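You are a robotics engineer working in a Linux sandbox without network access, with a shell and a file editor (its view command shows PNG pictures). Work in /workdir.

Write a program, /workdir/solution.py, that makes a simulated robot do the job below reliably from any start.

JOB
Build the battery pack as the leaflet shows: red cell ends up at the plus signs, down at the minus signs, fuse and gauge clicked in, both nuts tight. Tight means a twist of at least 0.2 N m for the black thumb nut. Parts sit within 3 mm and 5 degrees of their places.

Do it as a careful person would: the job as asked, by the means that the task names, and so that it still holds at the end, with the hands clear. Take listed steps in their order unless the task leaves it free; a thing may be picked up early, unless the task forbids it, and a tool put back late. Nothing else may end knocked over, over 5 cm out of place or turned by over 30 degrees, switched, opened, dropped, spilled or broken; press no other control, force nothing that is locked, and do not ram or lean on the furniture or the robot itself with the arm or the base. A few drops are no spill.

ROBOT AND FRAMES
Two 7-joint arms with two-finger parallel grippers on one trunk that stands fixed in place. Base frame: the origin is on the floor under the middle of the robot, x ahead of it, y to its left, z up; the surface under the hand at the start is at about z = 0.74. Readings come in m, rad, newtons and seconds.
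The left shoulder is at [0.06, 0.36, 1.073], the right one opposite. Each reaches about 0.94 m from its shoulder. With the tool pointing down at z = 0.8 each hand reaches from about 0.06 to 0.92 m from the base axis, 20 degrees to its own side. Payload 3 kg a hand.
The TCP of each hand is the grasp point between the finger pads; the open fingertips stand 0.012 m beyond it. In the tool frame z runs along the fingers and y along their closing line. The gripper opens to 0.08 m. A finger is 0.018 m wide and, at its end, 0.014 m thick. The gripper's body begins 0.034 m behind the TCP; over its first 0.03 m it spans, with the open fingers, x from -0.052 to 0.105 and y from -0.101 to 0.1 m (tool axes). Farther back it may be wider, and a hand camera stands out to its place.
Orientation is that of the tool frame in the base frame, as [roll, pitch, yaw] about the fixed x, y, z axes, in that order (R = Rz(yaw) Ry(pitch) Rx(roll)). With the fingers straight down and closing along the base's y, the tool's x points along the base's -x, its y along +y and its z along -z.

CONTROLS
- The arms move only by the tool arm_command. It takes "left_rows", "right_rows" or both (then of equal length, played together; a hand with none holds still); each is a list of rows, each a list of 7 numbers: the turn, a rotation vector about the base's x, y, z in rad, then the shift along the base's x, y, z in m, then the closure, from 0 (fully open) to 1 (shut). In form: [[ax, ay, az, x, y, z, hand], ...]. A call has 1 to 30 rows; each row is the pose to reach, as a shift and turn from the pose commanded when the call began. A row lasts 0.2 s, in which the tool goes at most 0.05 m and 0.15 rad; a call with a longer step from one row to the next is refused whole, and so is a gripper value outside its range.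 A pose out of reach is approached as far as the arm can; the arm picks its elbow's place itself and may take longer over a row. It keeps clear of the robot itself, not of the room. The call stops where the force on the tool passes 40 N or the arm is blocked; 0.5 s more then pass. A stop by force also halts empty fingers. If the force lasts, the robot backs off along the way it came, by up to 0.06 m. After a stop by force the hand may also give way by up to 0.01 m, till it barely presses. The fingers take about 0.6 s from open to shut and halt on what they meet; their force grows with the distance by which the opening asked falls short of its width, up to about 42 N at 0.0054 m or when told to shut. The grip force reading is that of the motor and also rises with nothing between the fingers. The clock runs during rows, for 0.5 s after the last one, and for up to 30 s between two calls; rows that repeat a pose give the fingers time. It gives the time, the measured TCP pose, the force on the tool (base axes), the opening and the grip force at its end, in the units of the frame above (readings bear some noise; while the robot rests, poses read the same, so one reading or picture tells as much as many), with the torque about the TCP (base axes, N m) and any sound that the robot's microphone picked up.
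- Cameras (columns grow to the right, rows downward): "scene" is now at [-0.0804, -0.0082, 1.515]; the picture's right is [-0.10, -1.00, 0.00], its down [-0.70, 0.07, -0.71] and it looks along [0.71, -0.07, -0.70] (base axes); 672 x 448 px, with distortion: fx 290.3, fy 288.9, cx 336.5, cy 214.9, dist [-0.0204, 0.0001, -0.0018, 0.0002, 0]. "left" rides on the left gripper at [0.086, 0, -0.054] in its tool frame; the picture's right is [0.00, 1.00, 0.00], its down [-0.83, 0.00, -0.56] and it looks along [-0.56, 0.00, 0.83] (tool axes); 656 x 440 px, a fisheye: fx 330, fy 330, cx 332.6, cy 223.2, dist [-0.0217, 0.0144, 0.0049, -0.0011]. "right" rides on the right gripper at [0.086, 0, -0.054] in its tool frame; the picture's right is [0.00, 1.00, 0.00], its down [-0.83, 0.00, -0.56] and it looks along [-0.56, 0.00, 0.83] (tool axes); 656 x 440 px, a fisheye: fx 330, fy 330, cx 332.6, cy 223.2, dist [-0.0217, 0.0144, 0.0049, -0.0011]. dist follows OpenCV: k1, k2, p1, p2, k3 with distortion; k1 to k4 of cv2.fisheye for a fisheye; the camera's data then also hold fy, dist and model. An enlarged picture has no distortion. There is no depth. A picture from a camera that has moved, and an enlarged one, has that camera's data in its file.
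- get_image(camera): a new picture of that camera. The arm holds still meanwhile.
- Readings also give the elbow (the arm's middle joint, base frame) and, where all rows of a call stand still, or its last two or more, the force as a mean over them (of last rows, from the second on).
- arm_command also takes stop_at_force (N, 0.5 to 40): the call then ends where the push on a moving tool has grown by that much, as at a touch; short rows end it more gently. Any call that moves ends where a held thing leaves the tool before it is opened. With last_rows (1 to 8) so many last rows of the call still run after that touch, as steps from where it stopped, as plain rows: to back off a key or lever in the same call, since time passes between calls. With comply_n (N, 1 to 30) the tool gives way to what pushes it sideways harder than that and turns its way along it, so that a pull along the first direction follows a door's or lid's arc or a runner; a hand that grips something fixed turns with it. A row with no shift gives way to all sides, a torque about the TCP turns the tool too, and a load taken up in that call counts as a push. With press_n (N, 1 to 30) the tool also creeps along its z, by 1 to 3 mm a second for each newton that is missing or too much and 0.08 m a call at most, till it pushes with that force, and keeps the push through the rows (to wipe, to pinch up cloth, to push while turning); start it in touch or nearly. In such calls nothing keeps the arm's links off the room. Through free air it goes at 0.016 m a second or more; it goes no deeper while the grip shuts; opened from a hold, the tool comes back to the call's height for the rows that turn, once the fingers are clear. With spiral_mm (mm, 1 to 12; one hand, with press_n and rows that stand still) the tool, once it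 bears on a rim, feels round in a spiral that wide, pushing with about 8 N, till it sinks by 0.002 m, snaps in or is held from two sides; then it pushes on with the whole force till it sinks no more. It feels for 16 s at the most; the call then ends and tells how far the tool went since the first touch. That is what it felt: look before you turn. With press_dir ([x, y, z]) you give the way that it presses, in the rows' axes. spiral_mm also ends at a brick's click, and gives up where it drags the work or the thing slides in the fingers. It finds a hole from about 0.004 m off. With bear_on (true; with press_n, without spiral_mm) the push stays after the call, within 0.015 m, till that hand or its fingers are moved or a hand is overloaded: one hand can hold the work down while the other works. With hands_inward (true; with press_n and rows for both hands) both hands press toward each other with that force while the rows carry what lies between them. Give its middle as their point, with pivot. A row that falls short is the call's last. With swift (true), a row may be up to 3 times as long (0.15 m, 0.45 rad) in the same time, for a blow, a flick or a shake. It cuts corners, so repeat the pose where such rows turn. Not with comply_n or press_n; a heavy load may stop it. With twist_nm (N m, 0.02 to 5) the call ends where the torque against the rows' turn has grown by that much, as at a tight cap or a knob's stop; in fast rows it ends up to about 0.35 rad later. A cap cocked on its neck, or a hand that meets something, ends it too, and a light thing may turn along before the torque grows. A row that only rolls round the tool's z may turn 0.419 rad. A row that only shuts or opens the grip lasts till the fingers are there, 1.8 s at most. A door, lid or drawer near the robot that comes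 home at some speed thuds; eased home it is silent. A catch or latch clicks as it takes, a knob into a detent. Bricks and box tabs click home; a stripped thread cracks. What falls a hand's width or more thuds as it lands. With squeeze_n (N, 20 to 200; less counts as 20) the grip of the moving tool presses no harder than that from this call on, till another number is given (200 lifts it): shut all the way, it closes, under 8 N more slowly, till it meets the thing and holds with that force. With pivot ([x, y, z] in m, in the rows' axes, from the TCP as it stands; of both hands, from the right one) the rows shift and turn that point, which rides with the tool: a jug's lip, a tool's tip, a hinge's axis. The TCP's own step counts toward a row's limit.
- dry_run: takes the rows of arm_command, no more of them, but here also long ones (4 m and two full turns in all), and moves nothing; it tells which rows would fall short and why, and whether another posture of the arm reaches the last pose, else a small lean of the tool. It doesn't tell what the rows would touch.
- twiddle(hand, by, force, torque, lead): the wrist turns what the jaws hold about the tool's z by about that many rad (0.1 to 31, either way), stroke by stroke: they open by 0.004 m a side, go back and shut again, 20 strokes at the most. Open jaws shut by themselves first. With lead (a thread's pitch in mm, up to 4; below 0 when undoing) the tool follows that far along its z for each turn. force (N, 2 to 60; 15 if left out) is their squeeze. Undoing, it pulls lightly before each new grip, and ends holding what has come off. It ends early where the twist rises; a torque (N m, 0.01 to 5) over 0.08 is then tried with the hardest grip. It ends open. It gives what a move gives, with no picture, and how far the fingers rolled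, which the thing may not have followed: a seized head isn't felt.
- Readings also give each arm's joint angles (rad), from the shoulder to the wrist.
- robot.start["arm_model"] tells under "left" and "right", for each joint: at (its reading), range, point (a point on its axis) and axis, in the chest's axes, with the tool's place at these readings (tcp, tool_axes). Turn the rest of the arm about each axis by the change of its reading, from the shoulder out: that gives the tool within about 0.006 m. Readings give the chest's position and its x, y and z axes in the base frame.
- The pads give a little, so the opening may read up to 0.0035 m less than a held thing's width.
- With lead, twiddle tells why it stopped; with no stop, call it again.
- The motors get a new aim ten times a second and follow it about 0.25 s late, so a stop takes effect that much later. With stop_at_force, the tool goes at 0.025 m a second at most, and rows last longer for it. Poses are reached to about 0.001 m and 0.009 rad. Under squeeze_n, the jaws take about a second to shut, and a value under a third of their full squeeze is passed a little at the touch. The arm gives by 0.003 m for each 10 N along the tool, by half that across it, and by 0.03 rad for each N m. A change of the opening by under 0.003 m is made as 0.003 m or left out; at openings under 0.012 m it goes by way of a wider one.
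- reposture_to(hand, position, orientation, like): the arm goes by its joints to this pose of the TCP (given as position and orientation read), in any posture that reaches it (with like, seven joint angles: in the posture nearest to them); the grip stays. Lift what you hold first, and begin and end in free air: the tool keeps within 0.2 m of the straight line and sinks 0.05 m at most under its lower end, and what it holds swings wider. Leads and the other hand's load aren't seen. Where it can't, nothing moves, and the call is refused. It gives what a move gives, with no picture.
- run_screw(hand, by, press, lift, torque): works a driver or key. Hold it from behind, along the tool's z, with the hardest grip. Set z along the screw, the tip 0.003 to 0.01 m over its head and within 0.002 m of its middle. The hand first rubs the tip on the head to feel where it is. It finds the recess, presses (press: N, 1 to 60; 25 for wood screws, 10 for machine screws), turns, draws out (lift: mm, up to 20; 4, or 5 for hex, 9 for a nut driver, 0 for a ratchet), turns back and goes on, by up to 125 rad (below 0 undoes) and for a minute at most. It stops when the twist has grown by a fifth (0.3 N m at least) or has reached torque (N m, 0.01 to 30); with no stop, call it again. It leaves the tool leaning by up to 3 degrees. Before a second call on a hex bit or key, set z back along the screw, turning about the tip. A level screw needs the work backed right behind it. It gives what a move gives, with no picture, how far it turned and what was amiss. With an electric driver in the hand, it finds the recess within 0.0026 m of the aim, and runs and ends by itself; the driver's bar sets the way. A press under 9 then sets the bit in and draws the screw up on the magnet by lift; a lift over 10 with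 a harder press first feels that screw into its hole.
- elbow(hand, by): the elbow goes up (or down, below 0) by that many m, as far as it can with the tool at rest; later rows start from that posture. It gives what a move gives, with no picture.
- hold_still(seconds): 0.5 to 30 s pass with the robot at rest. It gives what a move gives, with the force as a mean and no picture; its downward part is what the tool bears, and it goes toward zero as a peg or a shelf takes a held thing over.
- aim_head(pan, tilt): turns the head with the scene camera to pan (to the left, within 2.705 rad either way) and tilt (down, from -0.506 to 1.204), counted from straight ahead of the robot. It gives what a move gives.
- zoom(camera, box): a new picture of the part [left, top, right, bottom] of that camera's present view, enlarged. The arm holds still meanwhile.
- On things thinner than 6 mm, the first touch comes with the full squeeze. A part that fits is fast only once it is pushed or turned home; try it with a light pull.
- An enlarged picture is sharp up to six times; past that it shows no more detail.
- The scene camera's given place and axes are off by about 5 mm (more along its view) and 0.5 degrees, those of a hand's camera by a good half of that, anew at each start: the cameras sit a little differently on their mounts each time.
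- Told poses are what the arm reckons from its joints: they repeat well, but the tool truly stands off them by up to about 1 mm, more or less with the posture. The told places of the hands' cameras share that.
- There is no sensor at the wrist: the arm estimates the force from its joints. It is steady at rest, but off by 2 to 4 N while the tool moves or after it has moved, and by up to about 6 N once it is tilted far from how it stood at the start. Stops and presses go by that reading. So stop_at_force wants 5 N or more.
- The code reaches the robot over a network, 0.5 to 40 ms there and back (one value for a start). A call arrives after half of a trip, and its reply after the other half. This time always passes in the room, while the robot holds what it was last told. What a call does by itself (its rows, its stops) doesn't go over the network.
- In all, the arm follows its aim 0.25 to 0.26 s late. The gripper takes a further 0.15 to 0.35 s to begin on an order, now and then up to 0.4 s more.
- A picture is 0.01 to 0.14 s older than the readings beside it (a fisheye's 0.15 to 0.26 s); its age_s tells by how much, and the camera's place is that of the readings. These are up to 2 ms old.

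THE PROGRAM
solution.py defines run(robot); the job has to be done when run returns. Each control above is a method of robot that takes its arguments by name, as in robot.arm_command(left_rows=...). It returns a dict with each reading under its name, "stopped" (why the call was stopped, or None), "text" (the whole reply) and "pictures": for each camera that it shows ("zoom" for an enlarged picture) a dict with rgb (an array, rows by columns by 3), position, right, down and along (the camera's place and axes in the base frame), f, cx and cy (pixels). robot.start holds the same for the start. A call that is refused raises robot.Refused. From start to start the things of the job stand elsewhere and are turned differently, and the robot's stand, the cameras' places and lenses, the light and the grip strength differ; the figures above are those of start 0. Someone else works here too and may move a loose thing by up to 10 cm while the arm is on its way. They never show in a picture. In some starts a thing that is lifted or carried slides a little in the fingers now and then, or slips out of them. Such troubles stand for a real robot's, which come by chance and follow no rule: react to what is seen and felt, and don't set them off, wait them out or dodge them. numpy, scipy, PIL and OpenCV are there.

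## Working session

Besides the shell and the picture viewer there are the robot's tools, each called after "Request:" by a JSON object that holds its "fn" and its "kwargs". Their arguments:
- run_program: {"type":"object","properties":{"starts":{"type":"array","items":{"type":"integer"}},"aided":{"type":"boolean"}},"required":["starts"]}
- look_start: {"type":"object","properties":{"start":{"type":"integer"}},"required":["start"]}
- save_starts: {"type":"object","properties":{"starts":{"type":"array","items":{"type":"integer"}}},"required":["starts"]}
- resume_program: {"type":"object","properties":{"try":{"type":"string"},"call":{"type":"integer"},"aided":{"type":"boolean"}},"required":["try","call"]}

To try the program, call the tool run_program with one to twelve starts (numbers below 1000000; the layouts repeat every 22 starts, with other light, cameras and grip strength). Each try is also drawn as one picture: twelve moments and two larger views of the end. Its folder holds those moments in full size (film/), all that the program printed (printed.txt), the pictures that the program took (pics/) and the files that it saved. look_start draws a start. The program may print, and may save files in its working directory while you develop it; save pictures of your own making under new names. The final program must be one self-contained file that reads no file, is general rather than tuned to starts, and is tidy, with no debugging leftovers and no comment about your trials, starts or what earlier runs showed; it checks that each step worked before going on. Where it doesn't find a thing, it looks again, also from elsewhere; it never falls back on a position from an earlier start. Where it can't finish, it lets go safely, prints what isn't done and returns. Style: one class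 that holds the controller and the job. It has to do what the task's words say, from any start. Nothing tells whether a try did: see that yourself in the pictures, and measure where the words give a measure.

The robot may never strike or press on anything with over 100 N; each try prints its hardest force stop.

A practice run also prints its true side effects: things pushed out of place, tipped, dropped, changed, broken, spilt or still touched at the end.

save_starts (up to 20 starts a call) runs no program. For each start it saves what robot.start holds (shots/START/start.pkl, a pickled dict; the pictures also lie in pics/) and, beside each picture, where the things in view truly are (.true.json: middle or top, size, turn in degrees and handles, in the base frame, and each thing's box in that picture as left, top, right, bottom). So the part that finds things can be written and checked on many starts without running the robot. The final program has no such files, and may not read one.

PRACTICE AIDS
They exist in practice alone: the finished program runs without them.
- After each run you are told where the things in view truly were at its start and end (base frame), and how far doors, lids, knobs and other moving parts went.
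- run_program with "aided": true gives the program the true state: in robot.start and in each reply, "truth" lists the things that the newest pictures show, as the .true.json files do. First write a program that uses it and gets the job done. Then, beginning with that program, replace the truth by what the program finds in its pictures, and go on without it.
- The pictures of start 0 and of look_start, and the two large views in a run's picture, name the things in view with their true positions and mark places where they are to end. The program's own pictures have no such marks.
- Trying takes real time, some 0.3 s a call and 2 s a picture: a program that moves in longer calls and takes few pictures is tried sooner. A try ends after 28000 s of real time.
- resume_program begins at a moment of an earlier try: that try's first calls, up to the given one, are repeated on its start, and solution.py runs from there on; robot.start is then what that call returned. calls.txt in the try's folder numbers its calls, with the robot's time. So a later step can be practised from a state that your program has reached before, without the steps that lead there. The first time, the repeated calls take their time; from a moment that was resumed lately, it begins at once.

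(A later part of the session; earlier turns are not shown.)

```bash
cd /workdir && cat src/c_robot.py src/d_vision.py
```

```text
class PackBuilder:
    """Finds the kit with the hand cameras, plans grips round what stands in the way, and builds the pack."""

    SIDES = {"left": 1, "right": -1}
    OTHER = {"left": "right", "right": "left"}
    CORNER, CELLS = np.array([0.2, -0.95]), (1050, 1700)    # the relief's corner, and its cells of 1 mm

    def __init__(self, robot):
        self.robot, self.now = robot, robot.start
        self.models = make_models()
        self.kinds = make_kinds(self.models)
        self.finger = shape([(solid, ANY, None) for solid in FINGER])
        self.palm = shape([(solid, ANY, None) for solid in PALM[:1]], spacing=50)
        self.finger_skin = skin([solid * MM for solid in FINGER], 4.5 * MM)
        self.palm_skin = np.vstack([skin([solid * MM for solid in PALM[:4]], 10 * MM),
                                    skin([solid * MM for solid in PALM[4:]], 25 * MM)])
        for kind, facts in self.kinds.items():
            self.prepare(kind, facts)
        self.aim = {hand: self.tool(hand) for hand in self.SIDES}
        self.closure = dict.fromkeys(self.SIDES, 0.0)
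        self.lens = {hand: robot.start["pictures"][hand] for hand in self.SIDES}
        self.mount = {hand: inverse(self.tool(hand)) @ self.told_pose(self.lens[hand]) for hand in self.SIDES}
        self.skew = {hand: pose() for hand in self.SIDES}
        self.arrivals = dict.fromkeys(self.SIDES, 1)
        self.held = dict.fromkeys(self.SIDES)
        self.holder, self.scenery, self.parts, self.mat_colour = None, [], [], {}

    def prepare(self, kind, facts):
        """Keeps the grips in which the hand clears the part itself, and notes the part's measures."""
        model = self.models[kind]
        ways = dict(grips=facts["firm"] + facts.get("weak", []), snatches=facts.get("rough"))
        for name in (name for name in ways if ways[name]):
            frames, widths, costs = map(np.array, zip(*ways[name]))
            points = carry(frames, self.palm_skin[self.palm_skin[:, 2] > -0.06])
            clear = np.all([(points @ planes[:, :3].T + planes[:, 3]).max(2).min(1) > 3 * MM
                            for planes in model["planes"][:2]], 0)
            facts[name] = dict(frames=frames[clear], widths=widths[clear], costs=costs[clear],
                               weak=np.flatnonzero(clear) >= len(facts["firm"]))
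        facts["spins"] = spun(np.arange(facts["turns"]) * 360 / facts["turns"])
        facts["skin"] = skin([corners[::1 + len(corners) // 24] for corners in model["corners"]], 10 * MM)
        facts["middle"] = (model["extent"].min(0) + model["extent"].max(0)) / 2
        facts["radius"] = np.linalg.norm(model["extent"] - facts["middle"], axis=1).max()

    # ------------------------------------------------------------ the robot

    def call(self, control, **arguments):
        reply = getattr(self.robot, control)(**arguments)
        if "left_position" in reply:
            self.now = reply
        return reply

    def tool(self, hand):
        return pose(self.now[hand + "_position"], Rotation.from_euler("xyz", self.now[hand + "_orientation"]).as_matrix())

    def opening(self, hand):
        return self.now[hand + "_width"]

    def force(self, hand):
        return np.array(self.now[hand + "_ft_force"])

    def shoulder(self, hand):
        return np.array([0.06, 0.36 * self.SIDES[hand], 1.073])

    def rows(self, hand, poses):
        start = self.aim[hand]
        return [[*map(float, turn_of(goal[:3, :3] @ start[:3, :3].T)), *map(float, goal[:3, 3] - start[:3, 3]),
                 self.closure[hand]] for goal in poses]

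    def play(self, hand, poses, **options):
        """Takes the tool through these poses, one a row; returns why it was stopped, or None."""
        poses = list(poses)
        while poses:
            turned = np.linalg.norm(turn_of(np.array(poses[:30])[:, :3, :3] @ self.aim[hand][:3, :3].T), axis=1)
            count = max(1, np.argmax(np.append(turned > 2.8, True)))
            reply = self.call("arm_command", **{hand + "_rows": self.rows(hand, poses[:count])}, **options)
            self.aim[hand], poses = poses[count - 1], poses[count:]
            miss = inverse(self.aim[hand]) @ self.tool(hand)
            give = (3 + np.linalg.norm(self.force(hand))) * MM
            if reply["stopped"] or "press_n" in options or np.linalg.norm(miss[:3, 3]) > give \
                    or np.linalg.norm(turn_of(miss)) > 0.04:
                self.aim[hand], self.arrivals[hand] = self.tool(hand), 0 if "press_n" in options else 2
            if reply["stopped"] and self.held[hand] and "left the tool" in reply["stopped"]:
                raise RuntimeError(f"the {self.held[hand][0]['kind']} slipped out of the fingers")
            if reply["stopped"]:
                return reply["stopped"]
        return None

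    def settle(self, hand):
        """In free air the readings scatter about the commanded pose, so their mean tells where that is."""
        self.arrivals[hand] += 1
        miss = inverse(self.aim[hand]) @ self.tool(hand)
        share = 1 / self.arrivals[hand]
        self.aim[hand] = self.aim[hand] @ pose(share * miss[:3, 3], turn(share * turn_of(miss)))

    def straight(self, start, goal, step=0.04):
        """The poses of a straight move."""
        shift, angle = goal[:3, 3] - start[:3, 3], turn_of(goal[:3, :3] @ start[:3, :3].T)
        count = int(max(np.linalg.norm(shift) / step, np.linalg.norm(angle) / 0.13)) + 1
        shares = np.arange(1, count + 1)[:, None] / count
        return list(pose(start[:3, 3] + shares * shift, turn(shares * angle) @ start[:3, :3]))

    def glide(self, hand, goal, step=0.04, rest=0, **options):
        return self.play(hand, self.straight(self.aim[hand], goal, step) + [goal] * rest, **options)

    def set_jaws(self, hand, opening):
        self.closure[hand] = float(np.clip(1 - opening / 0.08, 0, 1))
        self.play(hand, [self.aim[hand]])

    @staticmethod
    def told_pose(picture):
        left, _, right = np.linalg.svd(np.array([picture["right"], picture["down"], picture["along"]]).T)
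        return pose(picture["position"], left @ right)

    def eye(self, hand, tools):
        return tools @ self.mount[hand] @ self.skew[hand]

    def snap(self, hand, point, radius):
        """An undistorted picture of what lies within radius of point."""
        lens, local = self.lens[hand], carry(inverse(self.eye(hand, self.tool(hand))), point)
        size = np.array(lens["rgb"].shape[1::-1], float)
        centre = [lens["cx"], lens["cy"]] + lens["f"] * unit(local[:2]) * np.arccos(unit(local)[2])
        half = np.clip(lens["f"] * np.arctan(radius / np.linalg.norm(local)), 45, size[1] / 2 - 1)
        centre = np.clip(centre, half, size - half)
        picture = self.call("zoom", camera=hand, box=[*map(float, centre - half), *map(float, centre + half)])
        return self.view_of(hand, picture["pictures"]["zoom"])

    def view_of(self, hand, picture):
        told, tool = self.told_pose(picture), self.tool(hand)
        fingers = [(self.finger, tool @ side @ pose(Y * self.opening(hand) / 2)) for side in spun([0, 180])]
        return dict(hand=hand, told=told, pose=told @ self.skew[hand], tool=tool, f=picture["f"],
                    centre=np.array([picture["cx"], picture["cy"]]), screens=fingers + [(self.palm, tool)],
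                    log=np.log(picture["rgb"].astype(np.float32) + 12))

    # ------------------------------------------------------------ reach and clearance

    def strain(self, hand, tools, margin=6 * MM, most_roll=70):
        """How ill the arm takes each of these tool poses with its elbow up; infinite if it can't."""
        along = tools[:, :3, 2]
        flange = tools[:, :3, 3] - 0.207 * along - self.shoulder(hand)
        offset = 0 * along
        for _ in range(4):
            wrist = flange - 0.088 * offset
            span, outward = np.linalg.norm(wrist, axis=1), unit(wrist * [1, 1, 0])
            pitch = (np.arccos(np.clip((span ** 2 + 0.0476) / (0.7856 * span), -1, 1))
                     - np.arcsin(wrist[:, 2] / span) + 0.2116)
            forearm = outward * np.cos(pitch)[:, None] - np.outer(np.sin(pitch), Z)
            normal, hinge = np.cross(Z, outward), np.cross(forearm, along)
            bend = (hinge * normal).sum(1)
            hinge = unit(hinge * np.sign(bend)[:, None] + 0.15 * normal)
            offset = unit(np.cross(along, hinge))
        spare = 0.7194 - np.linalg.norm(flange - 0.088 * offset, axis=1)
        roll = np.arccos(np.clip((hinge * normal).sum(1), -1, 1))
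        twist = np.arctan2(-(offset * tools[:, :3, 1]).sum(1), -(offset * tools[:, :3, 0]).sum(1))
        twist = wrapped(twist + self.SIDES[hand] * 45 * DEG)
        roll, twist = roll / DEG, abs(twist) / DEG
        cost = (np.maximum(0, (22 * MM - spare) / (16 * MM)) ** 2 + np.minimum(0, (bend + 0.25) / 0.15) ** 2
                + (roll / 85) ** 2 + (roll / 65) ** 8 + 0.3 * (twist / 150) ** 4 + (twist / 152) ** 20)
        return np.where((spare > margin) & (bend > -0.48) & (roll < most_roll) & (twist < 152), cost, np.inf)

    def raise_relief(self, heights, model, place):
        """Raises the heights to the top of a model."""
        for corners in model["corners"]:
            corners = carry(place, corners)
            planes = np.unique(ConvexHull(corners).equations.round(5), axis=0)
            planes[:, 3] -= 0.5 * MM * np.linalg.norm(planes[:, :2], axis=1)
            low = np.clip((corners[:, :2].min(0) - self.CORNER) / MM - 1, 0, self.CELLS).astype(int)
            high = np.clip((corners[:, :2].max(0) - self.CORNER) / MM + 3, 0, self.CELLS).astype(int)
            x, y = (self.CORNER[k] + MM * np.arange(low[k], high[k]) for k in (0, 1))
            top, bottom = np.full((len(x), len(y)), np.inf), np.full((len(x), len(y)), -np.inf)
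            for a, b, c, d in planes:
                level = -(a * x[:, None] + b * y + d) / (c if abs(c) > 1e-6 else 1e-6)
                top, bottom = (top, np.maximum(bottom, level)) if c < -1e-6 else (np.minimum(top, level), bottom)
            patch = heights[low[0]:high[0], low[1]:high[1]]
            patch[:] = np.maximum(patch, np.where(top >= bottom, np.minimum(top, corners[:, 2].max()), 0))

    def relief(self, without=(), extra=()):
        """Maps of the height of all that stands on the table, widened by nothing, 1, 5 and 14 mm."""
        heights = self.ground.copy()
        for model, place in [self.item(part) for part in self.parts
                             if not any(part is other for other in without)] + list(extra):
            self.raise_relief(heights, model, place)
        return {reach: cv2.dilate(heights, cv2.getStructuringElement(cv2.MORPH_ELLIPSE, (2 * reach + 1,) * 2))
                for reach in (0, 1, 5, 14)}

    def height(self, heights, points):
        index = np.clip((points[..., :2] - self.CORNER) / MM + 0.5, 0, np.subtract(self.CELLS, 1)).astype(int)
        return heights[index[..., 0], index[..., 1]]

    def gap(self, heights, frames, points):
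        """For each frame, the least height of these points in it over a map."""
        world = carry(frames, points)
        return (world[..., 2] - self.height(heights, world)).min(-1)

    def finger_points(self, openings):
        one = self.finger_skin + np.multiply.outer(openings, Y / 2)[..., None, :]
        return np.concatenate([one, one * [1, -1, 1]], -2)

    def crowding(self, relief, tools, openings):
        """How near the hand comes to things at each of these poses; infinite if it touches them."""
        cost = np.zeros(len(tools))
        for chunk in np.array_split(np.arange(len(tools)), len(tools) // 500 + 1):
            for palm, reach, least, price in ((False, 1, 0.2, np.inf), (True, 5, 2, np.inf), (False, 5, 0, 0.7),
                                              (True, 14, 6, 0.5)):
                chunk = chunk[np.isfinite(cost[chunk])]
                points = self.palm_skin if palm else self.finger_points(openings[chunk])
                cost[chunk[self.gap(relief[reach], tools[chunk], points) < least * MM]] += price
        return cost

    # ------------------------------------------------------------ moving through the room

    def route(self, hand, goal, relief, opening, start=None):
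        """Poses that lead up from the start, over all that is in the way and down to the goal; None if none do."""
        start = self.aim[hand] if start is None else start
        points = np.vstack([self.finger_points(opening), self.palm_skin])
        if self.held[hand]:
            part, grip = self.held[hand]
            points = np.vstack([points, carry(inverse(grip), self.kinds[part["kind"]]["skin"])])
        swings, yaws = zip(*map(swing_and_yaw, (start, goal)))
        middles = [np.arctan2(*(end[:3, 3] - self.shoulder(hand))[1::-1]) - self.SIDES[hand] * 45 * DEG
                   for end in (start, goal)]
        yaws = [middle + wrapped(yaw - middle) for yaw, middle in zip(yaws, middles)]
        share = np.linspace(0, 1, 61)
        bump = np.minimum(1, 4 * np.minimum(share, 1 - share))
        near = np.linalg.norm(goal[:2, 3] - start[:2, 3]) < 0.05 and abs(yaws[1] - yaws[0]) < 0.5
        for most_roll, (pull, righting) in product((70, 90), (
                (0, 0), (0.04, 0), (0.09, 0), (0, 0.7), (0.09, 0.7), (0.16, 0), (0.16, 0.7), (0.25, 0.7))):
            places = start[:3, 3] + np.outer(share, goal[:3, 3] - start[:3, 3])
            places += (pull * bump)[:, None] * unit((self.shoulder(hand) - places) * [1, 0.5, 0])
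            swing = (swings[0] + np.outer(share, swings[1] - swings[0])) * (1 - righting * bump)[:, None]
            path = pose(places, attitude(swing, yaws[0] + share * (yaws[1] - yaws[0])))
            lift = 10 * MM - self.gap(relief[14], path, points)
            if not near:
                lift = np.maximum(lift, MAT_TOP + 0.075 - carry(path, points)[..., 2].min(1))
            path[:, 2, 3] = self.envelope(share, places[:, 2] + np.maximum(lift, 0))
            if path[:, 2, 3].max() < max(start[2, 3], goal[2, 3], 0.97) + 0.03 \
                    and np.isfinite(self.strain(hand, path[2:-2], 2 * MM, most_roll)).all():
                steps = np.maximum(np.linalg.norm(np.diff(path[:, :3, 3], axis=0), axis=1) / 0.042, np.linalg.norm(
                    turn_of(path[1:, :3, :3] @ path[:-1, :3, :3].transpose(0, 2, 1)), axis=1) / 0.13)
                length = np.append(0, np.cumsum(steps + 1e-6))
                marks = np.interp(np.linspace(0, length[-1], int(length[-1]) + 2)[1:], length, np.arange(61))
                index = np.minimum(marks.astype(int), 59)
                over = [nudged(path[k], (mark - k) * np.append(path[k + 1, :3, 3] - path[k, :3, 3], turn_of(
                    path[k + 1, :3, :3] @ path[k, :3, :3].T))) for k, mark in zip(index, marks)]
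                up = self.straight(start, path[0]) + [path[0]] if path[0, 2, 3] > start[2, 3] + MM else []
                down = [path[-1]] + self.straight(path[-1], goal) if path[-1, 2, 3] > goal[2, 3] + MM else []
                return up + over + down
        return None

    @staticmethod
    def envelope(share, heights):
        """The lowest arch that lies over all the heights."""
        hull = ConvexHull(np.stack([np.append(share, [0, 1]), np.append(heights, [0, 0])], 1))
        index = np.sort(hull.vertices[hull.vertices < len(share)])
        return np.interp(share, share[index], heights[index])

    def home(self, hand):
        limit = -1 if self.holder is None else round(self.holder[1, 3] - WALL + 0.15, 1)
        return pose((0.42, max(limit, 0.42 * self.SIDES[hand]), 1.03), DOWN)

    def swivel(self, hand):
        """How far the elbow has swung from its highest place, round the line from shoulder to wrist."""
        tool, upper = self.tool(hand), self.now[hand + "_elbow"] - self.shoulder(hand)
        line = unit(tool[:3, 3] - 0.207 * tool[:3, 2] - self.shoulder(hand))
        level = unit(np.cross(Z, line))
        return abs(np.arctan2(upper @ level, upper @ np.cross(line, level)))

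    def wound(self, hand):
        """How far the upper arm has rolled; left to grow, this turns the shoulder over and the elbow out."""
        return abs(self.now[hand + "_joint angles"][2])

    def retire(self, hand):
        """Takes a hand out of the way, and unwinds its arm there."""
        if np.linalg.norm(self.aim[hand] - self.home(hand)) > 0.05:
            self.travel(hand, self.home(hand))
        if self.wound(hand) > 0.7:
            self.call("reposture_to", hand=hand, position=list(self.now[hand + "_position"]),
                      orientation=list(self.now[hand + "_orientation"]), like=[0, -0.5, 0, 2.7, 0, 1, 0])
            self.aim[hand], self.arrivals[hand] = self.tool(hand), 1

    def travel(self, hand, goal, opening=None):
        """Moves a hand, and what it holds, to a pose in free air; the other hand gets out of the way first."""
        if np.linalg.norm(goal - self.home(hand)) > 1e-6:
            self.retire(self.OTHER[hand])
            if self.wound(hand) > 1.15:
                self.retire(hand)
        relief = self.relief([self.held[hand][0]] if self.held[hand] else [])
        widest = max(self.opening(hand), opening or 0)
        poses = self.route(hand, goal, relief, widest)
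        if poses is None:
            legs = [self.route(hand, self.home(hand), relief, widest),
                    self.route(hand, goal, relief, widest, self.home(hand))]
            if None in legs:
                raise RuntimeError(f"no way for the {hand} hand")
            poses = legs[0] + legs[1]
        if opening is not None:
            self.closure[hand] = float(np.clip(1 - opening / 0.08, 0, 1))
        stop = self.play(hand, poses + [goal] * 2)
        if stop:
            raise RuntimeError(f"the {hand} hand was stopped on its way: {stop}")
        if np.linalg.norm(self.tool(hand)[:3, 3] - goal[:3, 3]) > 12 * MM:
            raise RuntimeError(f"the {hand} hand fell short")
        if self.swivel(hand) > 28 * DEG:
            self.call("elbow", hand=hand, by=0.1)
            self.aim[hand], self.arrivals[hand] = self.tool(hand), 1
            self.glide(hand, goal, rest=2)
        self.settle(hand)

    def viewpoints(self, hand, point, distance, relief, flattest=32):
        """Tool poses from which the hand's camera looks at a point, with their costs."""
        yaw, pitch = (grid.ravel() for grid in np.meshgrid(np.arange(-180, 180, 15) * DEG,
                                                           np.arange(-24, flattest + 1, 8) * DEG))
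        tools = pose(axes=turn(np.outer(yaw, Z)) @ turn(np.outer(-pitch, Y)) @ DOWN)
        eyes = self.eye(hand, tools)
        tools = shifted(tools, point - distance * unit(eyes[:, :3, 2] - 0.12 * eyes[:, :3, 1]) - eyes[:, :3, 3])
        cost = self.strain(hand, tools, 10 * MM)
        points = np.vstack([self.finger_points(0.08), self.palm_skin])
        lowest = carry(tools, points)[..., 2].min(1)
        cost[(self.gap(relief[14], tools, points) < 15 * MM) | (lowest < MAT_TOP + 0.075)] = np.inf
        turned = np.linalg.norm(turn_of(tools[:, :3, :3] @ self.aim[hand][:3, :3].T), axis=1)
        return tools, cost + 0.15 * turned

    def look_from(self, hand, point, radius, distance, sight):
        """A picture of a point, seen as nearly along sight as the arm allows; None if it can't be seen."""
        tools, cost = self.viewpoints(hand, point, distance, self.relief())
        cost += 6 * np.linalg.norm(unit(point - self.eye(hand, tools)[:, :3, 3]) - unit(np.array(sight)), axis=1)
        if not np.isfinite(cost.min()):
            return None
        self.travel(hand, tools[cost.argmin()], 0.08)
        return self.snap(hand, point, radius)

    # ------------------------------------------------------------ fitting models to pictures

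    @staticmethod
    def pixels(view, points):
        local = carry(inverse(view["pose"]), points)
        return local[..., :2] / np.maximum(local[..., 2:], 1e-3) * view["f"] + view["centre"]

    @staticmethod
    def crossings(planes, eye, points):
        """Where the rays from the eye (0) through the points (1) enter and leave a convex solid."""
        slope = (points - eye) @ planes[:, :3].T
        reach = -(planes[:, :3] @ eye + planes[:, 3] + 0.06 * MM) / np.where(abs(slope) < 1e-12, 1e-12, slope)
        return (np.where(slope <= -1e-12, reach, -np.inf).max(1),
                np.where(slope > -1e-12, reach, np.inf).min(1))

    def outline(self, model, place, view, others=(), least=0.0):
        """The model's edge samples that the view shows, with their pixels, normals and colour mixes.

        Details narrower than least, or than a few pixels, are left out."""
        eye = carry(inverse(place), view["pose"][:3, 3])
        scale = view["f"] / np.linalg.norm(eye)
        sight = unit(eye - model["point"])
        one, two = (sight * model["face1"]).sum(1), (sight * model["face2"]).sum(1)
        on_rim = (one * two <= 0) & (model["rim"] >= 0)
        mix = np.where(on_rim, model["rim"], np.where(np.minimum(one, two) > 0.2, model["crease"], -1))
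        index = np.flatnonzero((mix >= 0) & (model["girth"] > max(least, 3 / scale)))
        points, mix, shown = model["point"][index], mix[index], np.ones(len(index), bool)
        for planes in model["planes"]:
            enter, leave = self.crossings(planes, eye, points)
            shown &= (enter >= leave) | (enter >= 1) | (leave <= 0)
            mix[(enter < leave) & (enter >= 1) & on_rim[index]] = ANY
        world, own = carry(place, points), shown.copy()
        for other, where in [*others, *view["screens"]]:
            back = inverse(where)
            for planes in other["planes"]:
                enter, leave = self.crossings(planes, carry(back, view["pose"][:3, 3]), carry(back, world))
                shown &= (enter >= leave) | (enter >= 0.99) | (leave <= 0)
        pixel = self.pixels(view, world)
        along = self.pixels(view, carry(place, points + MM * model["tangent"][index])) - pixel
        outward = self.pixels(view, carry(place, points + 0.1 * MM * unit(model["out"][index]))) - pixel
        normal = unit(along[:, ::-1] * [1, -1])
        normal *= np.sign((normal * outward).sum(1))[:, None]
        shown &= ((pixel > 3) & (pixel < np.array(view["log"].shape[1::-1]) - 4)).all(1)
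        weight = model["weight"][index] * np.minimum(1, np.linalg.norm(along, axis=1) / (scale * MM)) ** 2
        return dict(point=points[shown], pixel=pixel[shown], normal=normal[shown], mix=mix[shown],
                    weight=weight[shown], scale=scale, seen=weight[shown].sum() / (weight[own].sum() + 1e-9))

    @staticmethod
    def seek_edges(view, line, reach):
        """Adds to each sample the three best edges within reach pixels along its normal."""
        steps = np.arange(-int(reach) - 3, int(reach) + 4)
        along = line["normal"][:, ::-1] * [1, -1]
        profile = 0
        for aside in (-1.5, 0, 1.5):
            at = ((line["pixel"] + aside * along)[:, None] + steps[:, None] * line["normal"][:, None])
            at = at.astype(np.float32)
            profile = profile + cv2.remap(view["log"], at[..., 0], at[..., 1], cv2.INTER_LINEAR,
                                          borderMode=cv2.BORDER_REPLICATE) / 3
        fall = -ndimage.gaussian_filter1d(profile, 1.0, axis=1, order=1, mode="nearest")
        plain = np.linalg.norm(ndimage.gaussian_filter1d(np.exp(profile), 1.0, axis=1, order=1, mode="nearest"),
                               axis=2)
        strength = np.where((line["mix"] == ANY)[:, None], 0.6 * np.linalg.norm(fall, axis=2),
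                            np.einsum("nsc,nc->ns", fall, MIXES[line["mix"]]))
        peak = np.zeros_like(strength)
        peak[:, 2:-2] = np.where((strength >= ndimage.maximum_filter1d(strength, 3, axis=1))
                                 & (strength > 0.02), strength, 0)[:, 2:-2]
        rows = np.arange(len(peak))[:, None]
        best = np.argsort(-peak, axis=1)[:, :3]
        value = peak[rows, best]
        best = np.clip(best, 2, len(steps) - 3)
        best += np.argmax([plain[rows, best + k] for k in (-1, 0, 1)], axis=0) - 1
        before, here, after = (plain[rows, best + k] for k in (-1, 0, 1))
        offset = np.clip(0.5 * (after - before) / np.maximum(2 * here - before - after, 1e-6), -1, 1)
        line["found"] = np.where(value > 0.25 * value[:, :1], steps[best] + offset, np.inf)
        line["trust"] = np.minimum(1, value / 0.06)

    def adjust(self, scene, spread, reaches, start=None):
        """Finds the numbers for which the (model, place, view, others) of scene(numbers) match their pictures.

        spread tells how far each number may be from zero, reaches how far edges are sought in each round.
        Returns the numbers and the share of the expected edges that was found."""
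        numbers = np.zeros(len(spread)) if start is None else np.array(start, float)
        share = 0.0
        for reach in reaches:
            lines = [self.outline(*sight, least=0.7 * reach) for sight in scene(numbers)]
            used = [k for k, line in enumerate(lines) if len(line["point"]) > 3]
            if not used:
                return numbers, 0.0
            for k, sight in enumerate(scene(numbers)):
                if k in used:
                    self.seek_edges(sight[2], lines[k], max(2.5, max(reach, 0.35 * MM) * lines[k]["scale"]))
            found, trust, weight = (np.concatenate([lines[k][name] for k in used])
                                    for name in ("found", "trust", "weight"))
            scale = np.concatenate([np.full(len(lines[k]["point"]), lines[k]["scale"]) for k in used])

            def offsets(values):
                sights = scene(values)
                return np.concatenate([((self.pixels(sights[k][2], carry(sights[k][1], lines[k]["point"]))
                                         - lines[k]["pixel"]) * lines[k]["normal"]).sum(1) for k in used])

            origin = numbers
            slopes = np.stack([offsets(origin + 1e-5 * axis) / 1e-5 for axis in np.eye(len(spread))], 1)
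            rows = np.arange(len(found))
            for tightness in (1.2, 1.0, 0.8, 0.6, 0.5):
                limit = np.maximum(1.6, tightness * reach * scale)
                misses = np.clip(found - (slopes @ (numbers - origin))[:, None], -1e3, 1e3)
                votes = trust * np.maximum(0, 1 - (misses / limit[:, None]) ** 2) ** 2
                choice = votes.argmax(1)
                miss, vote = misses[rows, choice], votes[rows, choice]
                weighted = slopes.T * (vote * weight / (0.6 * limit) ** 2)
                numbers = numbers + np.linalg.solve(weighted @ slopes + np.diag(1 / np.square(spread)),
                                                    weighted @ miss - numbers / np.square(spread))
            votes = trust * np.maximum(0, 1 - (misses / np.maximum(limit, 0.35 * MM * scale)[:, None]) ** 2) ** 2
            share = votes.max(1) @ weight / weight.sum()
        return numbers, share

    def fit(self, model, place, views, others=(), spread=(8, 8, 2, 3, 3, 10), reach=3, about=None, finest=0.3):
        """Refines a model's place from pictures; spread is in mm and degrees, reach in mm.

        Returns the place with the share of the model's edges that was found."""
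        reaches = [r * MM for r in (6, 4, 3, 2, 1.4, 1, 0.6, 0.4, 0.3) if finest <= r <= reach]
        change, share = self.adjust(
            lambda values: [(model, nudged(place, values, about), view, others) for view in views],
            spreads(spread), reaches)
        return nudged(place, change, about), share

    def search(self, model, rest, view, spots, yaws, blur, others=()):
        """Scores a model at each spot by the picture's edges; returns the scores and the best place at each."""
        scale = view["f"] / np.linalg.norm(spots.mean(0) - view["pose"][:3, 3])
        sigma = max(0.8, blur * scale)
        smooth = cv2.GaussianBlur(view["log"], (0, 0), sigma)
        slopes = np.stack([cv2.Sobel(smooth, cv2.CV_32F, *axis) for axis in ((1, 0), (0, 1))], 2) * sigma / 8
        size = np.array(smooth.shape[1::-1])
        scores, places = np.zeros(len(spots)), pose(spots)
        tiles = np.unique((spots[:, :2] - spots[:, :2].min(0)) // 0.07, axis=0, return_inverse=True)[1].ravel()
        for tile in range(tiles.max() + 1):
            index = np.flatnonzero(tiles == tile)
            middle = spots[index].mean(0)
            for turned in spun(yaws) @ rest:
                line = self.outline(model, shifted(turned, middle), view, others, 2 * blur)
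                if line["weight"].sum() < 6:
                    continue
                total = np.cumsum(line["weight"])
                some = np.searchsorted(total, np.linspace(0, total[-1], 91)[:-1] + 1e-6)
                pixel = self.pixels(view, spots[index, None] + carry(turned, line["point"][some]))
                column, row = np.clip(pixel + 0.5, 0, size - 1).astype(int).transpose(2, 0, 1)
                fall = -np.einsum("snkc,nk->snc", slopes[row, column], line["normal"][some])
                strength = np.where(line["mix"][some] == ANY, 0.4 * np.linalg.norm(fall, axis=2),
                                    np.einsum("snc,nc->sn", fall, MIXES[line["mix"][some]]))
                score = np.tanh(strength / 0.12).mean(1)
                better = score > scores[index]
                scores[index[better]] = score[better]
                places[index[better], :3, :3] = turned[:3, :3]
        return scores, places
```

```bash
cd /workdir && cat src/e_survey.py
```

```text
    # ------------------------------------------------------------ finding the kit

    def spot(self, x, y, z=0.0):
        """A frame at this place, given in mm in the holder's frame."""
        return self.holder @ pose(np.multiply((x, y, z), MM))

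    def lay_out(self):
        """Sets the things that stay in place by the holder's place, and maps their heights."""
        self.scenery = [(self.models["rails"], self.holder), (self.models["stand"], self.spot(*FUSE_STAND))]
        self.scenery += [(self.models["foam"], self.spot(*at)) for at in FOAMS]
        self.floor = np.full(self.CELLS, self.holder[2, 3] - 8 * MM, np.float32)
        self.raise_relief(self.floor, self.models["mat"], self.holder)
        self.ground = self.floor.copy()
        self.ground[:, :max(0, int((self.holder[1, 3] - WALL - self.CORNER[1]) / MM))] = 2
        for model, place in self.scenery + [self.leaflet]:
            self.raise_relief(self.ground, model, place)

    def the(self, kind):
        for part in self.parts:
            if part["kind"] == kind:
                return part
        raise RuntimeError(f"the {kind} is lost")

    def item(self, part):
        return self.models[part["kind"]], part["place"]

    def find_holder(self):
        self.ground = np.full(self.CELLS, MAT_TOP + 0.12, np.float32)
        model = self.models["holder"]
        for hand, x, y in (("right", 0.75, -0.05), ("left", 0.75, 0.15), ("right", 0.75, -0.3), ("right", 0.55, 0)):
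            self.travel(hand, pose((x - 0.19, y, 1.05), DOWN), 0.08)
            view = self.snap(hand, np.array([x, y, MAT_TOP]), 0.3)
            grid = np.mgrid[x - 0.18:x + 0.18:0.003, y - 0.24:y + 0.24:0.003, MAT_TOP:1].reshape(3, -1).T
            scores, places = self.search(model, pose(), view, grid, [-90], 2 * MM)
            place, share = self.fit(model, places[scores.argmax()], [view], spread=(8, 8, 5, 0.5, 0.5, 5), reach=6)
            if share > 0.55:
                self.holder, self.parts = place, [dict(kind="holder", place=place, built=True, failed=[])]
                self.leaflet = (shape([(np.vstack([oblong(600, 200, 0, (0, 250)), oblong(600, 150, 320, (0, 275))]),
                                        ANY, None)], spacing=50), shifted(place, -8 * MM * Z))
                return self.lay_out()
        raise RuntimeError("the holder was not found")

    def calibrate(self, hand):
        """Finds how the hand's camera truly sits, from pictures of the holder all round."""
        model, centre, seen = self.models["holder"], pose(0.05 * Z), []
        for sight in [(1, 0, -0.8), (0.3, 1, -1), (0, 0, -1), (0.3, -1, -1)][::-self.SIDES[hand]]:
            view = self.look_from(hand, self.spot(0, 0, 45)[:3, 3], 0.1, 0.24, sight)
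            if view:
                place, _ = self.fit(model, self.holder, [view], spread=(8, 8, 8, 1, 1, 2), reach=6)
                place, share = self.fit(model, place, [view], spread=(4, 4, 4, 1, 1, 1), reach=4)
                if share > 0.6:
                    seen.append((view["told"], inverse(view["pose"]) @ place @ centre))
        if len(seen) < 2:
            raise RuntimeError(f"the {hand} camera does not show the holder")
        square = shifted(spun(-90), (*self.holder[:2, 3], MAT_TOP))

        def misses(values):
            back, skew = inverse(nudged(square, values[:6]) @ centre), nudged(pose(), values[6:])
            errors = [back @ told @ skew @ found for told, found in seen]
            return np.concatenate([np.append(error[:3, 3] / (0.3 * MM), turn_of(error) / (0.1 * DEG)) for error in errors]
                                  + [values / spreads((10, 10, 0.5, 0.05, 0.05, 0.1, 2.5, 2.5, 2.5, 0.3, 0.3, 0.3))])

        values = least_squares(misses, np.zeros(12), loss="soft_l1", f_scale=2, x_scale=MM).x
        self.holder, self.skew[hand] = nudged(square, values[:6]), nudged(pose(), values[6:])
        self.the("holder")["place"] = self.holder
        self.lay_out()

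    def find_leaflet(self, views):
        """Finds the card that stands behind the mat, so that the hands can keep off it."""
        model, best = self.models["leaflet"], 0.5
        spots = carry(self.holder, np.mgrid[-150:150:4, 140:260:4, -6:-5].reshape(3, -1).T * MM)
        for view in views:
            scores, places = self.search(model, spun(-90), view, spots, np.arange(-14, 15, 2), 3 * MM)
            place, share = self.fit(model, places[scores.argmax()], views, spread=(8, 8, 1, 1, 1, 3), reach=6)
            if share > best:
                best, self.leaflet = share, (model, place)
        self.lay_out()

    def colour_at(self, view, points):
        pixel = self.pixels(view, points).reshape(-1, 1, 2).astype(np.float32)
        return cv2.remap(view["log"], pixel, None, cv2.INTER_LINEAR, borderValue=(np.nan,) * 3).reshape(-1, 3)

    def tinted(self, view, colour):
        """The picture's pixels that have a colour (mix, least value, share), judged against the mat's."""
        colours = self.colour_at(view, carry(self.holder, np.mgrid[-370:370:6, -180:130:6, 0:1].reshape(3, -1).T * MM))
        colours = colours[np.isfinite(colours[:, 0])]
        if len(colours) > 1000 or view["hand"] not in self.mat_colour:
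            self.mat_colour[view["hand"]] = np.median(colours, 0)
        return np.float32((view["log"] - self.mat_colour[view["hand"]]) @ np.float32(colour[0]) > colour[1])

    def footprint(self, view, items):
        """The picture's pixels that these (model, place) cover."""
        mask = np.zeros(view["log"].shape[:2], np.uint8)
        for model, place in items:
            for corners in model["corners"]:
                points = carry(place, corners)
                if carry(inverse(view["pose"]), points)[:, 2].min() > 0.01:
                    cv2.fillConvexPoly(mask, cv2.convexHull(self.pixels(view, points).round().astype(np.int32)), 1)
        return mask

    def around(self, point, but=None, reach=0.17):
        """The (model, place) of the things near a point."""
        items = self.scenery + [self.item(part) for part in self.parts if part is not but]
        return [item for item in items if np.linalg.norm(item[1][:2, 3] - point[:2]) < reach]

    def guesses(self, kind, view, but=None):
        """Places at which a picture may show a part of this kind."""
        model, facts, guesses = self.models[kind], self.kinds[kind], []
        known = [self.item(part) for part in self.parts if part is not but]
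        colour = facts["colours"][0]
        fixed = [self.leaflet] + self.scenery * (kind != "cell")
        mask = self.tinted(view, colour) * (1 - self.footprint(view, view["screens"] + known + fixed))
        step = 4 * MM if facts["radius"] > 0.05 else 2 * MM
        eye = view["pose"][:3, 3]
        grid = np.mgrid[eye[0] - 0.4:eye[0] + 0.4:step, eye[1] - 0.4:eye[1] + 0.4:step, 0:1].reshape(3, -1).T
        grid = grid[(carry(inverse(self.holder), grid)[:, 1] > -0.23) & (self.height(self.ground, grid) < MAT_TOP + 0.03)]
        grid[:, 2] = self.height(self.floor, grid)
        for rest in facts["rests"]:
            if kind == "cell":
                guesses += [self.spot(*at, 32.5) @ rest for at in FOAMS]
            extent = carry(rest, model["extent"])
            spots, width = grid - extent[:, 2].min() * Z, np.ptp(extent, axis=0)[:2].min()
            dense = cv2.blur(mask, (int(width * view["f"] / (eye[2] - MAT_TOP)) + 1,) * 2)
            pixel = self.pixels(view, spots + carry(rest, facts["middle"])[2] * Z)
            spots = spots[ndimage.map_coordinates(dense, pixel.T[::-1], order=0) > colour[2]]
            if not len(spots):
                continue
            arc = 360 / facts["turns"] if abs(rest[2, 2]) > 0.5 else 360
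            yaws = [0] if arc < 20 else np.arange(0, arc, min(12, 1.5 * step / facts["radius"] / DEG))
            scores, places = self.search(model, rest, view, spots, yaws, 0.6 * step, known)
            for _ in range(facts["count"] + 2):
                if scores.max() < 0.25:
                    break
                place = places[scores.argmax()]
                guesses.append(place)
                if kind in ("hood", "board"):
                    guesses.append(place @ spun(180))
                scores[np.linalg.norm(spots - place[:3, 3], axis=1) < 0.6 * width] = 0
        return [guess for guess in guesses if abs(self.pixels(view, guess[:3, 3]) / mask.shape[::-1] - 0.5).max() < 0.55]

    def stain(self, kind, view, but=None):
        """The pixels of a part's colour that no known thing of a like colour accounts for."""
        facts = self.kinds[kind]
        alike = [(model, place) for model, place in self.around(view["pose"][:3, 3], but, 0.6) + [self.leaflet]
                 if any(model is self.models[name] for name in facts["like"])]
        known = cv2.dilate(self.footprint(view, view["screens"] + alike), np.ones((7, 7)))
        return self.tinted(view, facts["colours"][0]) * (1 - known)

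    def tumbles(self, kind, point, views, but=None):
        """Places near a point at which these pictures may show a part that has fallen and lies any way round."""
        facts, heights, random = self.kinds[kind], self.relief([but])[0], np.random.default_rng(0)
        points = facts["skin"][random.permutation(len(facts["skin"]))[:60]] - facts["middle"]
        stains = []
        for view in views:
            pixel = view["f"] * MM / np.linalg.norm(point - view["pose"][:3, 3])
            stain = self.stain(kind, view, but)
            stains.append(sum(cv2.GaussianBlur(stain, (0, 0), blur * pixel) for blur in (1.5, 5)) / 2)
        reach = facts["radius"] + 0.02
        places = pose(point + random.uniform(-reach, reach, (6000, 3)), Rotation.random(6000, random).as_matrix())
        places[::2, :3, :3] = (spun(random.uniform(0, 360, 3000)) @ FACES[random.integers(6, size=3000)])[:, :3, :3]
        for scatter in (1, 0.6, 0.4, 0.25, 0.15, 0.1):
            places[:, 2, 3] -= self.gap(heights, places, points) * np.where(scatter > 0.5, 1, 0.5)
            world = carry(places, 0.85 * points)
            scores = np.mean([ndimage.map_coordinates(stain, self.pixels(view, world).T[::-1], order=0)
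                              for stain, view in zip(stains, views)], (0, 1)) - 2 * places[:, 2, 3]
            best = places[np.argsort(-scores)[:60]]
            places = np.repeat(best, 30, 0)
            places = pose(places[:, :3, 3] + random.normal(0, scatter * reach / 5, (1800, 3)),
                          turn(random.normal(0, scatter * 0.3, (1800, 3))) @ places[:, :3, :3])
            places[::30] = best
        halves = [pose(), *pose(axes=turn(np.pi * np.eye(3)))]
        return [place @ half @ pose(-facts["middle"]) for place in best[[0, 20]] for half in halves]

    def settled(self, kind, place):
        """The place of a part that seems to lie flat on the mat or the table, set exactly so."""
        facts, corners = self.kinds[kind], self.models[kind]["extent"]
        floor = self.height(self.floor, carry(place, facts["skin"])).max()
        up = place[2, :3] * [1, 1, 0] if kind == "cell" and abs(place[2, 2]) < 0.5 else np.round(place[2, :3])
        level = nudged(place, np.append(0 * X, np.cross(place[:3, :3] @ unit(up), Z)), pose(self.middle(kind, place)))
        level = shifted(level, (floor - carry(level, corners)[:, 2].min()) * Z)
        return level if abs(carry(level, corners) - carry(place, corners))[:, 2].max() < 2.5 * MM else place

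    def examine(self, kind, place, views, but=None, reach=4, coloured=True):
        """Fits a part that is at rest to the pictures; returns its place and how well it matches."""
        model, facts = self.models[kind], self.kinds[kind]
        others = self.around(place[:3, 3], but)
        rise, tilt = (0.05, 0.05) if facts["radius"] < 0.05 and len(views) == 1 else (3, 6)
        yaw = 0.01 if kind == "cell" and abs(place[2, 2]) > 0.9 else 8
        place, share = self.fit(model, place, views, others, (6, 6, rise, tilt, tilt, yaw), reach,
                                finest=0.6 if kind == "nut" else 0.3)
        top = carry(place, model["extent"])[:, 2].max()
        taller = [(other, where) for other, where in others if carry(where, other["extent"])[:, 2].max() > top]
        inside = [self.footprint(view, [(model, place)]) * (1 - self.footprint(view, taller + view["screens"]))
                  for view in views]
        fill = min(sum((self.tinted(view, colour) * mask).sum() for view, mask in zip(views, inside)) / colour[2]
                   for colour in facts["colours"]) / (1 + sum(mask.sum() for mask in inside))
        seen = max(self.outline(model, place, view, others)["seen"] for view in views)
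        if seen < 0.3 or kind == "cell" and not self.right_way_round(place, views[0]):
            return place, 0.0
        return place, share * min(1, fill if coloured else 1) * min(1, 0.5 + 0.7 * seen)

    def right_way_round(self, place, view):
        """Whether the end of a cell that faces the camera is red just if it should be."""
        end = np.sign(carry(inverse(place), view["pose"][:3, 3])[2])
        colours = self.colour_at(view, carry(place, circle(11.4, 32.2 * end) * MM))
        return abs(place[2, 2]) < 0.9 or (np.median(colours @ MIXES[RED]) > 0.25) == (end > 0)

    def clashes(self, kind, place, but=None):
        """Whether a part at this place would lie inside another thing."""
        points = carry(place, np.vstack([self.kinds[kind]["skin"], self.kinds[kind]["middle"]]))
        for model, where in self.around(place[:3, 3], but):
            local = carry(inverse(where), points)
            if model is not self.models["foam"] and any(
                    ((local @ planes[:, :3].T + planes[:, 3]).max(1) < -3 * MM).any() for planes in model["planes"]):
                return True
        return any(part["kind"] == kind and np.linalg.norm(part["place"][:3, 3] - place[:3, 3]) < 0.015
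                   for part in self.parts if part is not but)

    def missing(self):
        return [kind for kind, facts in self.kinds.items()
                if sum(part["kind"] == kind for part in self.parts) < facts["count"]]

    def middle(self, kind, place):
        return carry(place, self.kinds[kind]["middle"])

    def look(self, point, radius, distance, sight):
        """A picture of a point by the hand on its side, or else by the other."""
        for hand in sorted(self.SIDES, key=lambda hand: -self.SIDES[hand] * point[1]):
            view = None if self.held[hand] else self.look_from(hand, point, radius, distance, sight)
            if view:
                return view
        return None

    def study(self, kind, place, but=None):
        """Looks closely from two sides; returns how the part lies there and how well that matches."""
        facts, middle = self.kinds[kind], self.middle(kind, place)
        views = [self.look(middle, facts["radius"] + 0.02, 0.2, (0.45, side, -1)) for side in (0.55, -0.55)]
        views = [view for view in views if view]
        if not views:
            return place, 0.0
        guesses = [place] + [guess for view in views for guess in self.guesses(kind, view, but)]
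        best = max((self.examine(kind, guess, views, but) for guess in guesses), key=lambda finding: finding[1])
        if kind == "gauge":
            body = best[0] @ pose(6.5 * MM * Z)
            guesses = [nudged(best[0], np.append(0 * X, X * roll * DEG), body) @ half
                       for roll in (0, 90, 180, 270) for half in spun([0, 180])]
            best = max([best] + [self.examine(kind, guess, views, but, 2) for guess in guesses],
                       key=lambda finding: finding[1])
        return best

    def scan(self, views):
        """Adds the missing parts that these pictures show; small and doubtful ones get a closer look."""
        findings = {kind: [] for kind in self.missing()}
        for kind, found in findings.items():
            for view in sorted(views, key=lambda view: -self.tinted(view, self.kinds[kind]["colours"][0]).sum()):
                if kind in self.missing():
                    reach = 6 if self.kinds[kind]["radius"] > 0.05 else 3
                    found += [self.examine(kind, guess, [view], reach=reach) for guess in self.guesses(kind, view)]
                    found.sort(key=lambda finding: -finding[1])
                    self.admit(kind, found, 0.8)
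            self.admit(kind, found, 0.57)
        for kind, found in findings.items():
            tried = []
            for place, match in found:
                middle = self.middle(kind, place)
                if match > 0.2 and len(tried) < 3 and kind in self.missing() and not self.clashes(kind, place) \
                        and all(np.linalg.norm(middle - other) > 0.02 for other in tried):
                    tried.append(middle)
                    self.admit(kind, [self.study(kind, place)], 0.45, studied=True)

    def admit(self, kind, findings, least, studied=False):
        for place, match in findings if studied or kind not in ("fuse", "gauge") else []:
            if match > least and kind in self.missing() and not self.clashes(kind, place):
                self.parts.append(dict(kind=kind, place=place, built=False, match=match, failed=[]))

    def survey(self):
        self.find_holder()
        views = []
        for hand, columns in (("right", (120, 380)), ("left", (-100, -310))):
            self.calibrate(hand)
            for column, y in ((0, 80), (1, 80), (1, -95), (0, -95)):
                views.append(self.look_from(hand, self.spot(columns[column], y, 10)[:3, 3], 0.18, 0.32, (0.3, 0, -1)))
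        self.find_leaflet([view for view in views[::4] if view])
        self.scan([view for view in views if view])
        self.seek(self.holder[:3, 3])

    def seek(self, point):
        """Looks for what is missing from ever other places, beginning over this point."""
        stations = [self.spot(x, y)[:3, 3] for x in range(-420, 500, 180) for y in (110, -30, -170)]
        stations.sort(key=lambda station: np.linalg.norm(station - point))
        looks = [(point, (0.3, side, -1)) for side in (0, 0.6, -0.6)]
        for point, sight in looks + [(station, (0.1, side, -1)) for side in (0, 0.5) for station in stations]:
            if self.missing():
                self.scan([view for view in [self.look(point, 0.15, 0.28, sight)] if view])
```

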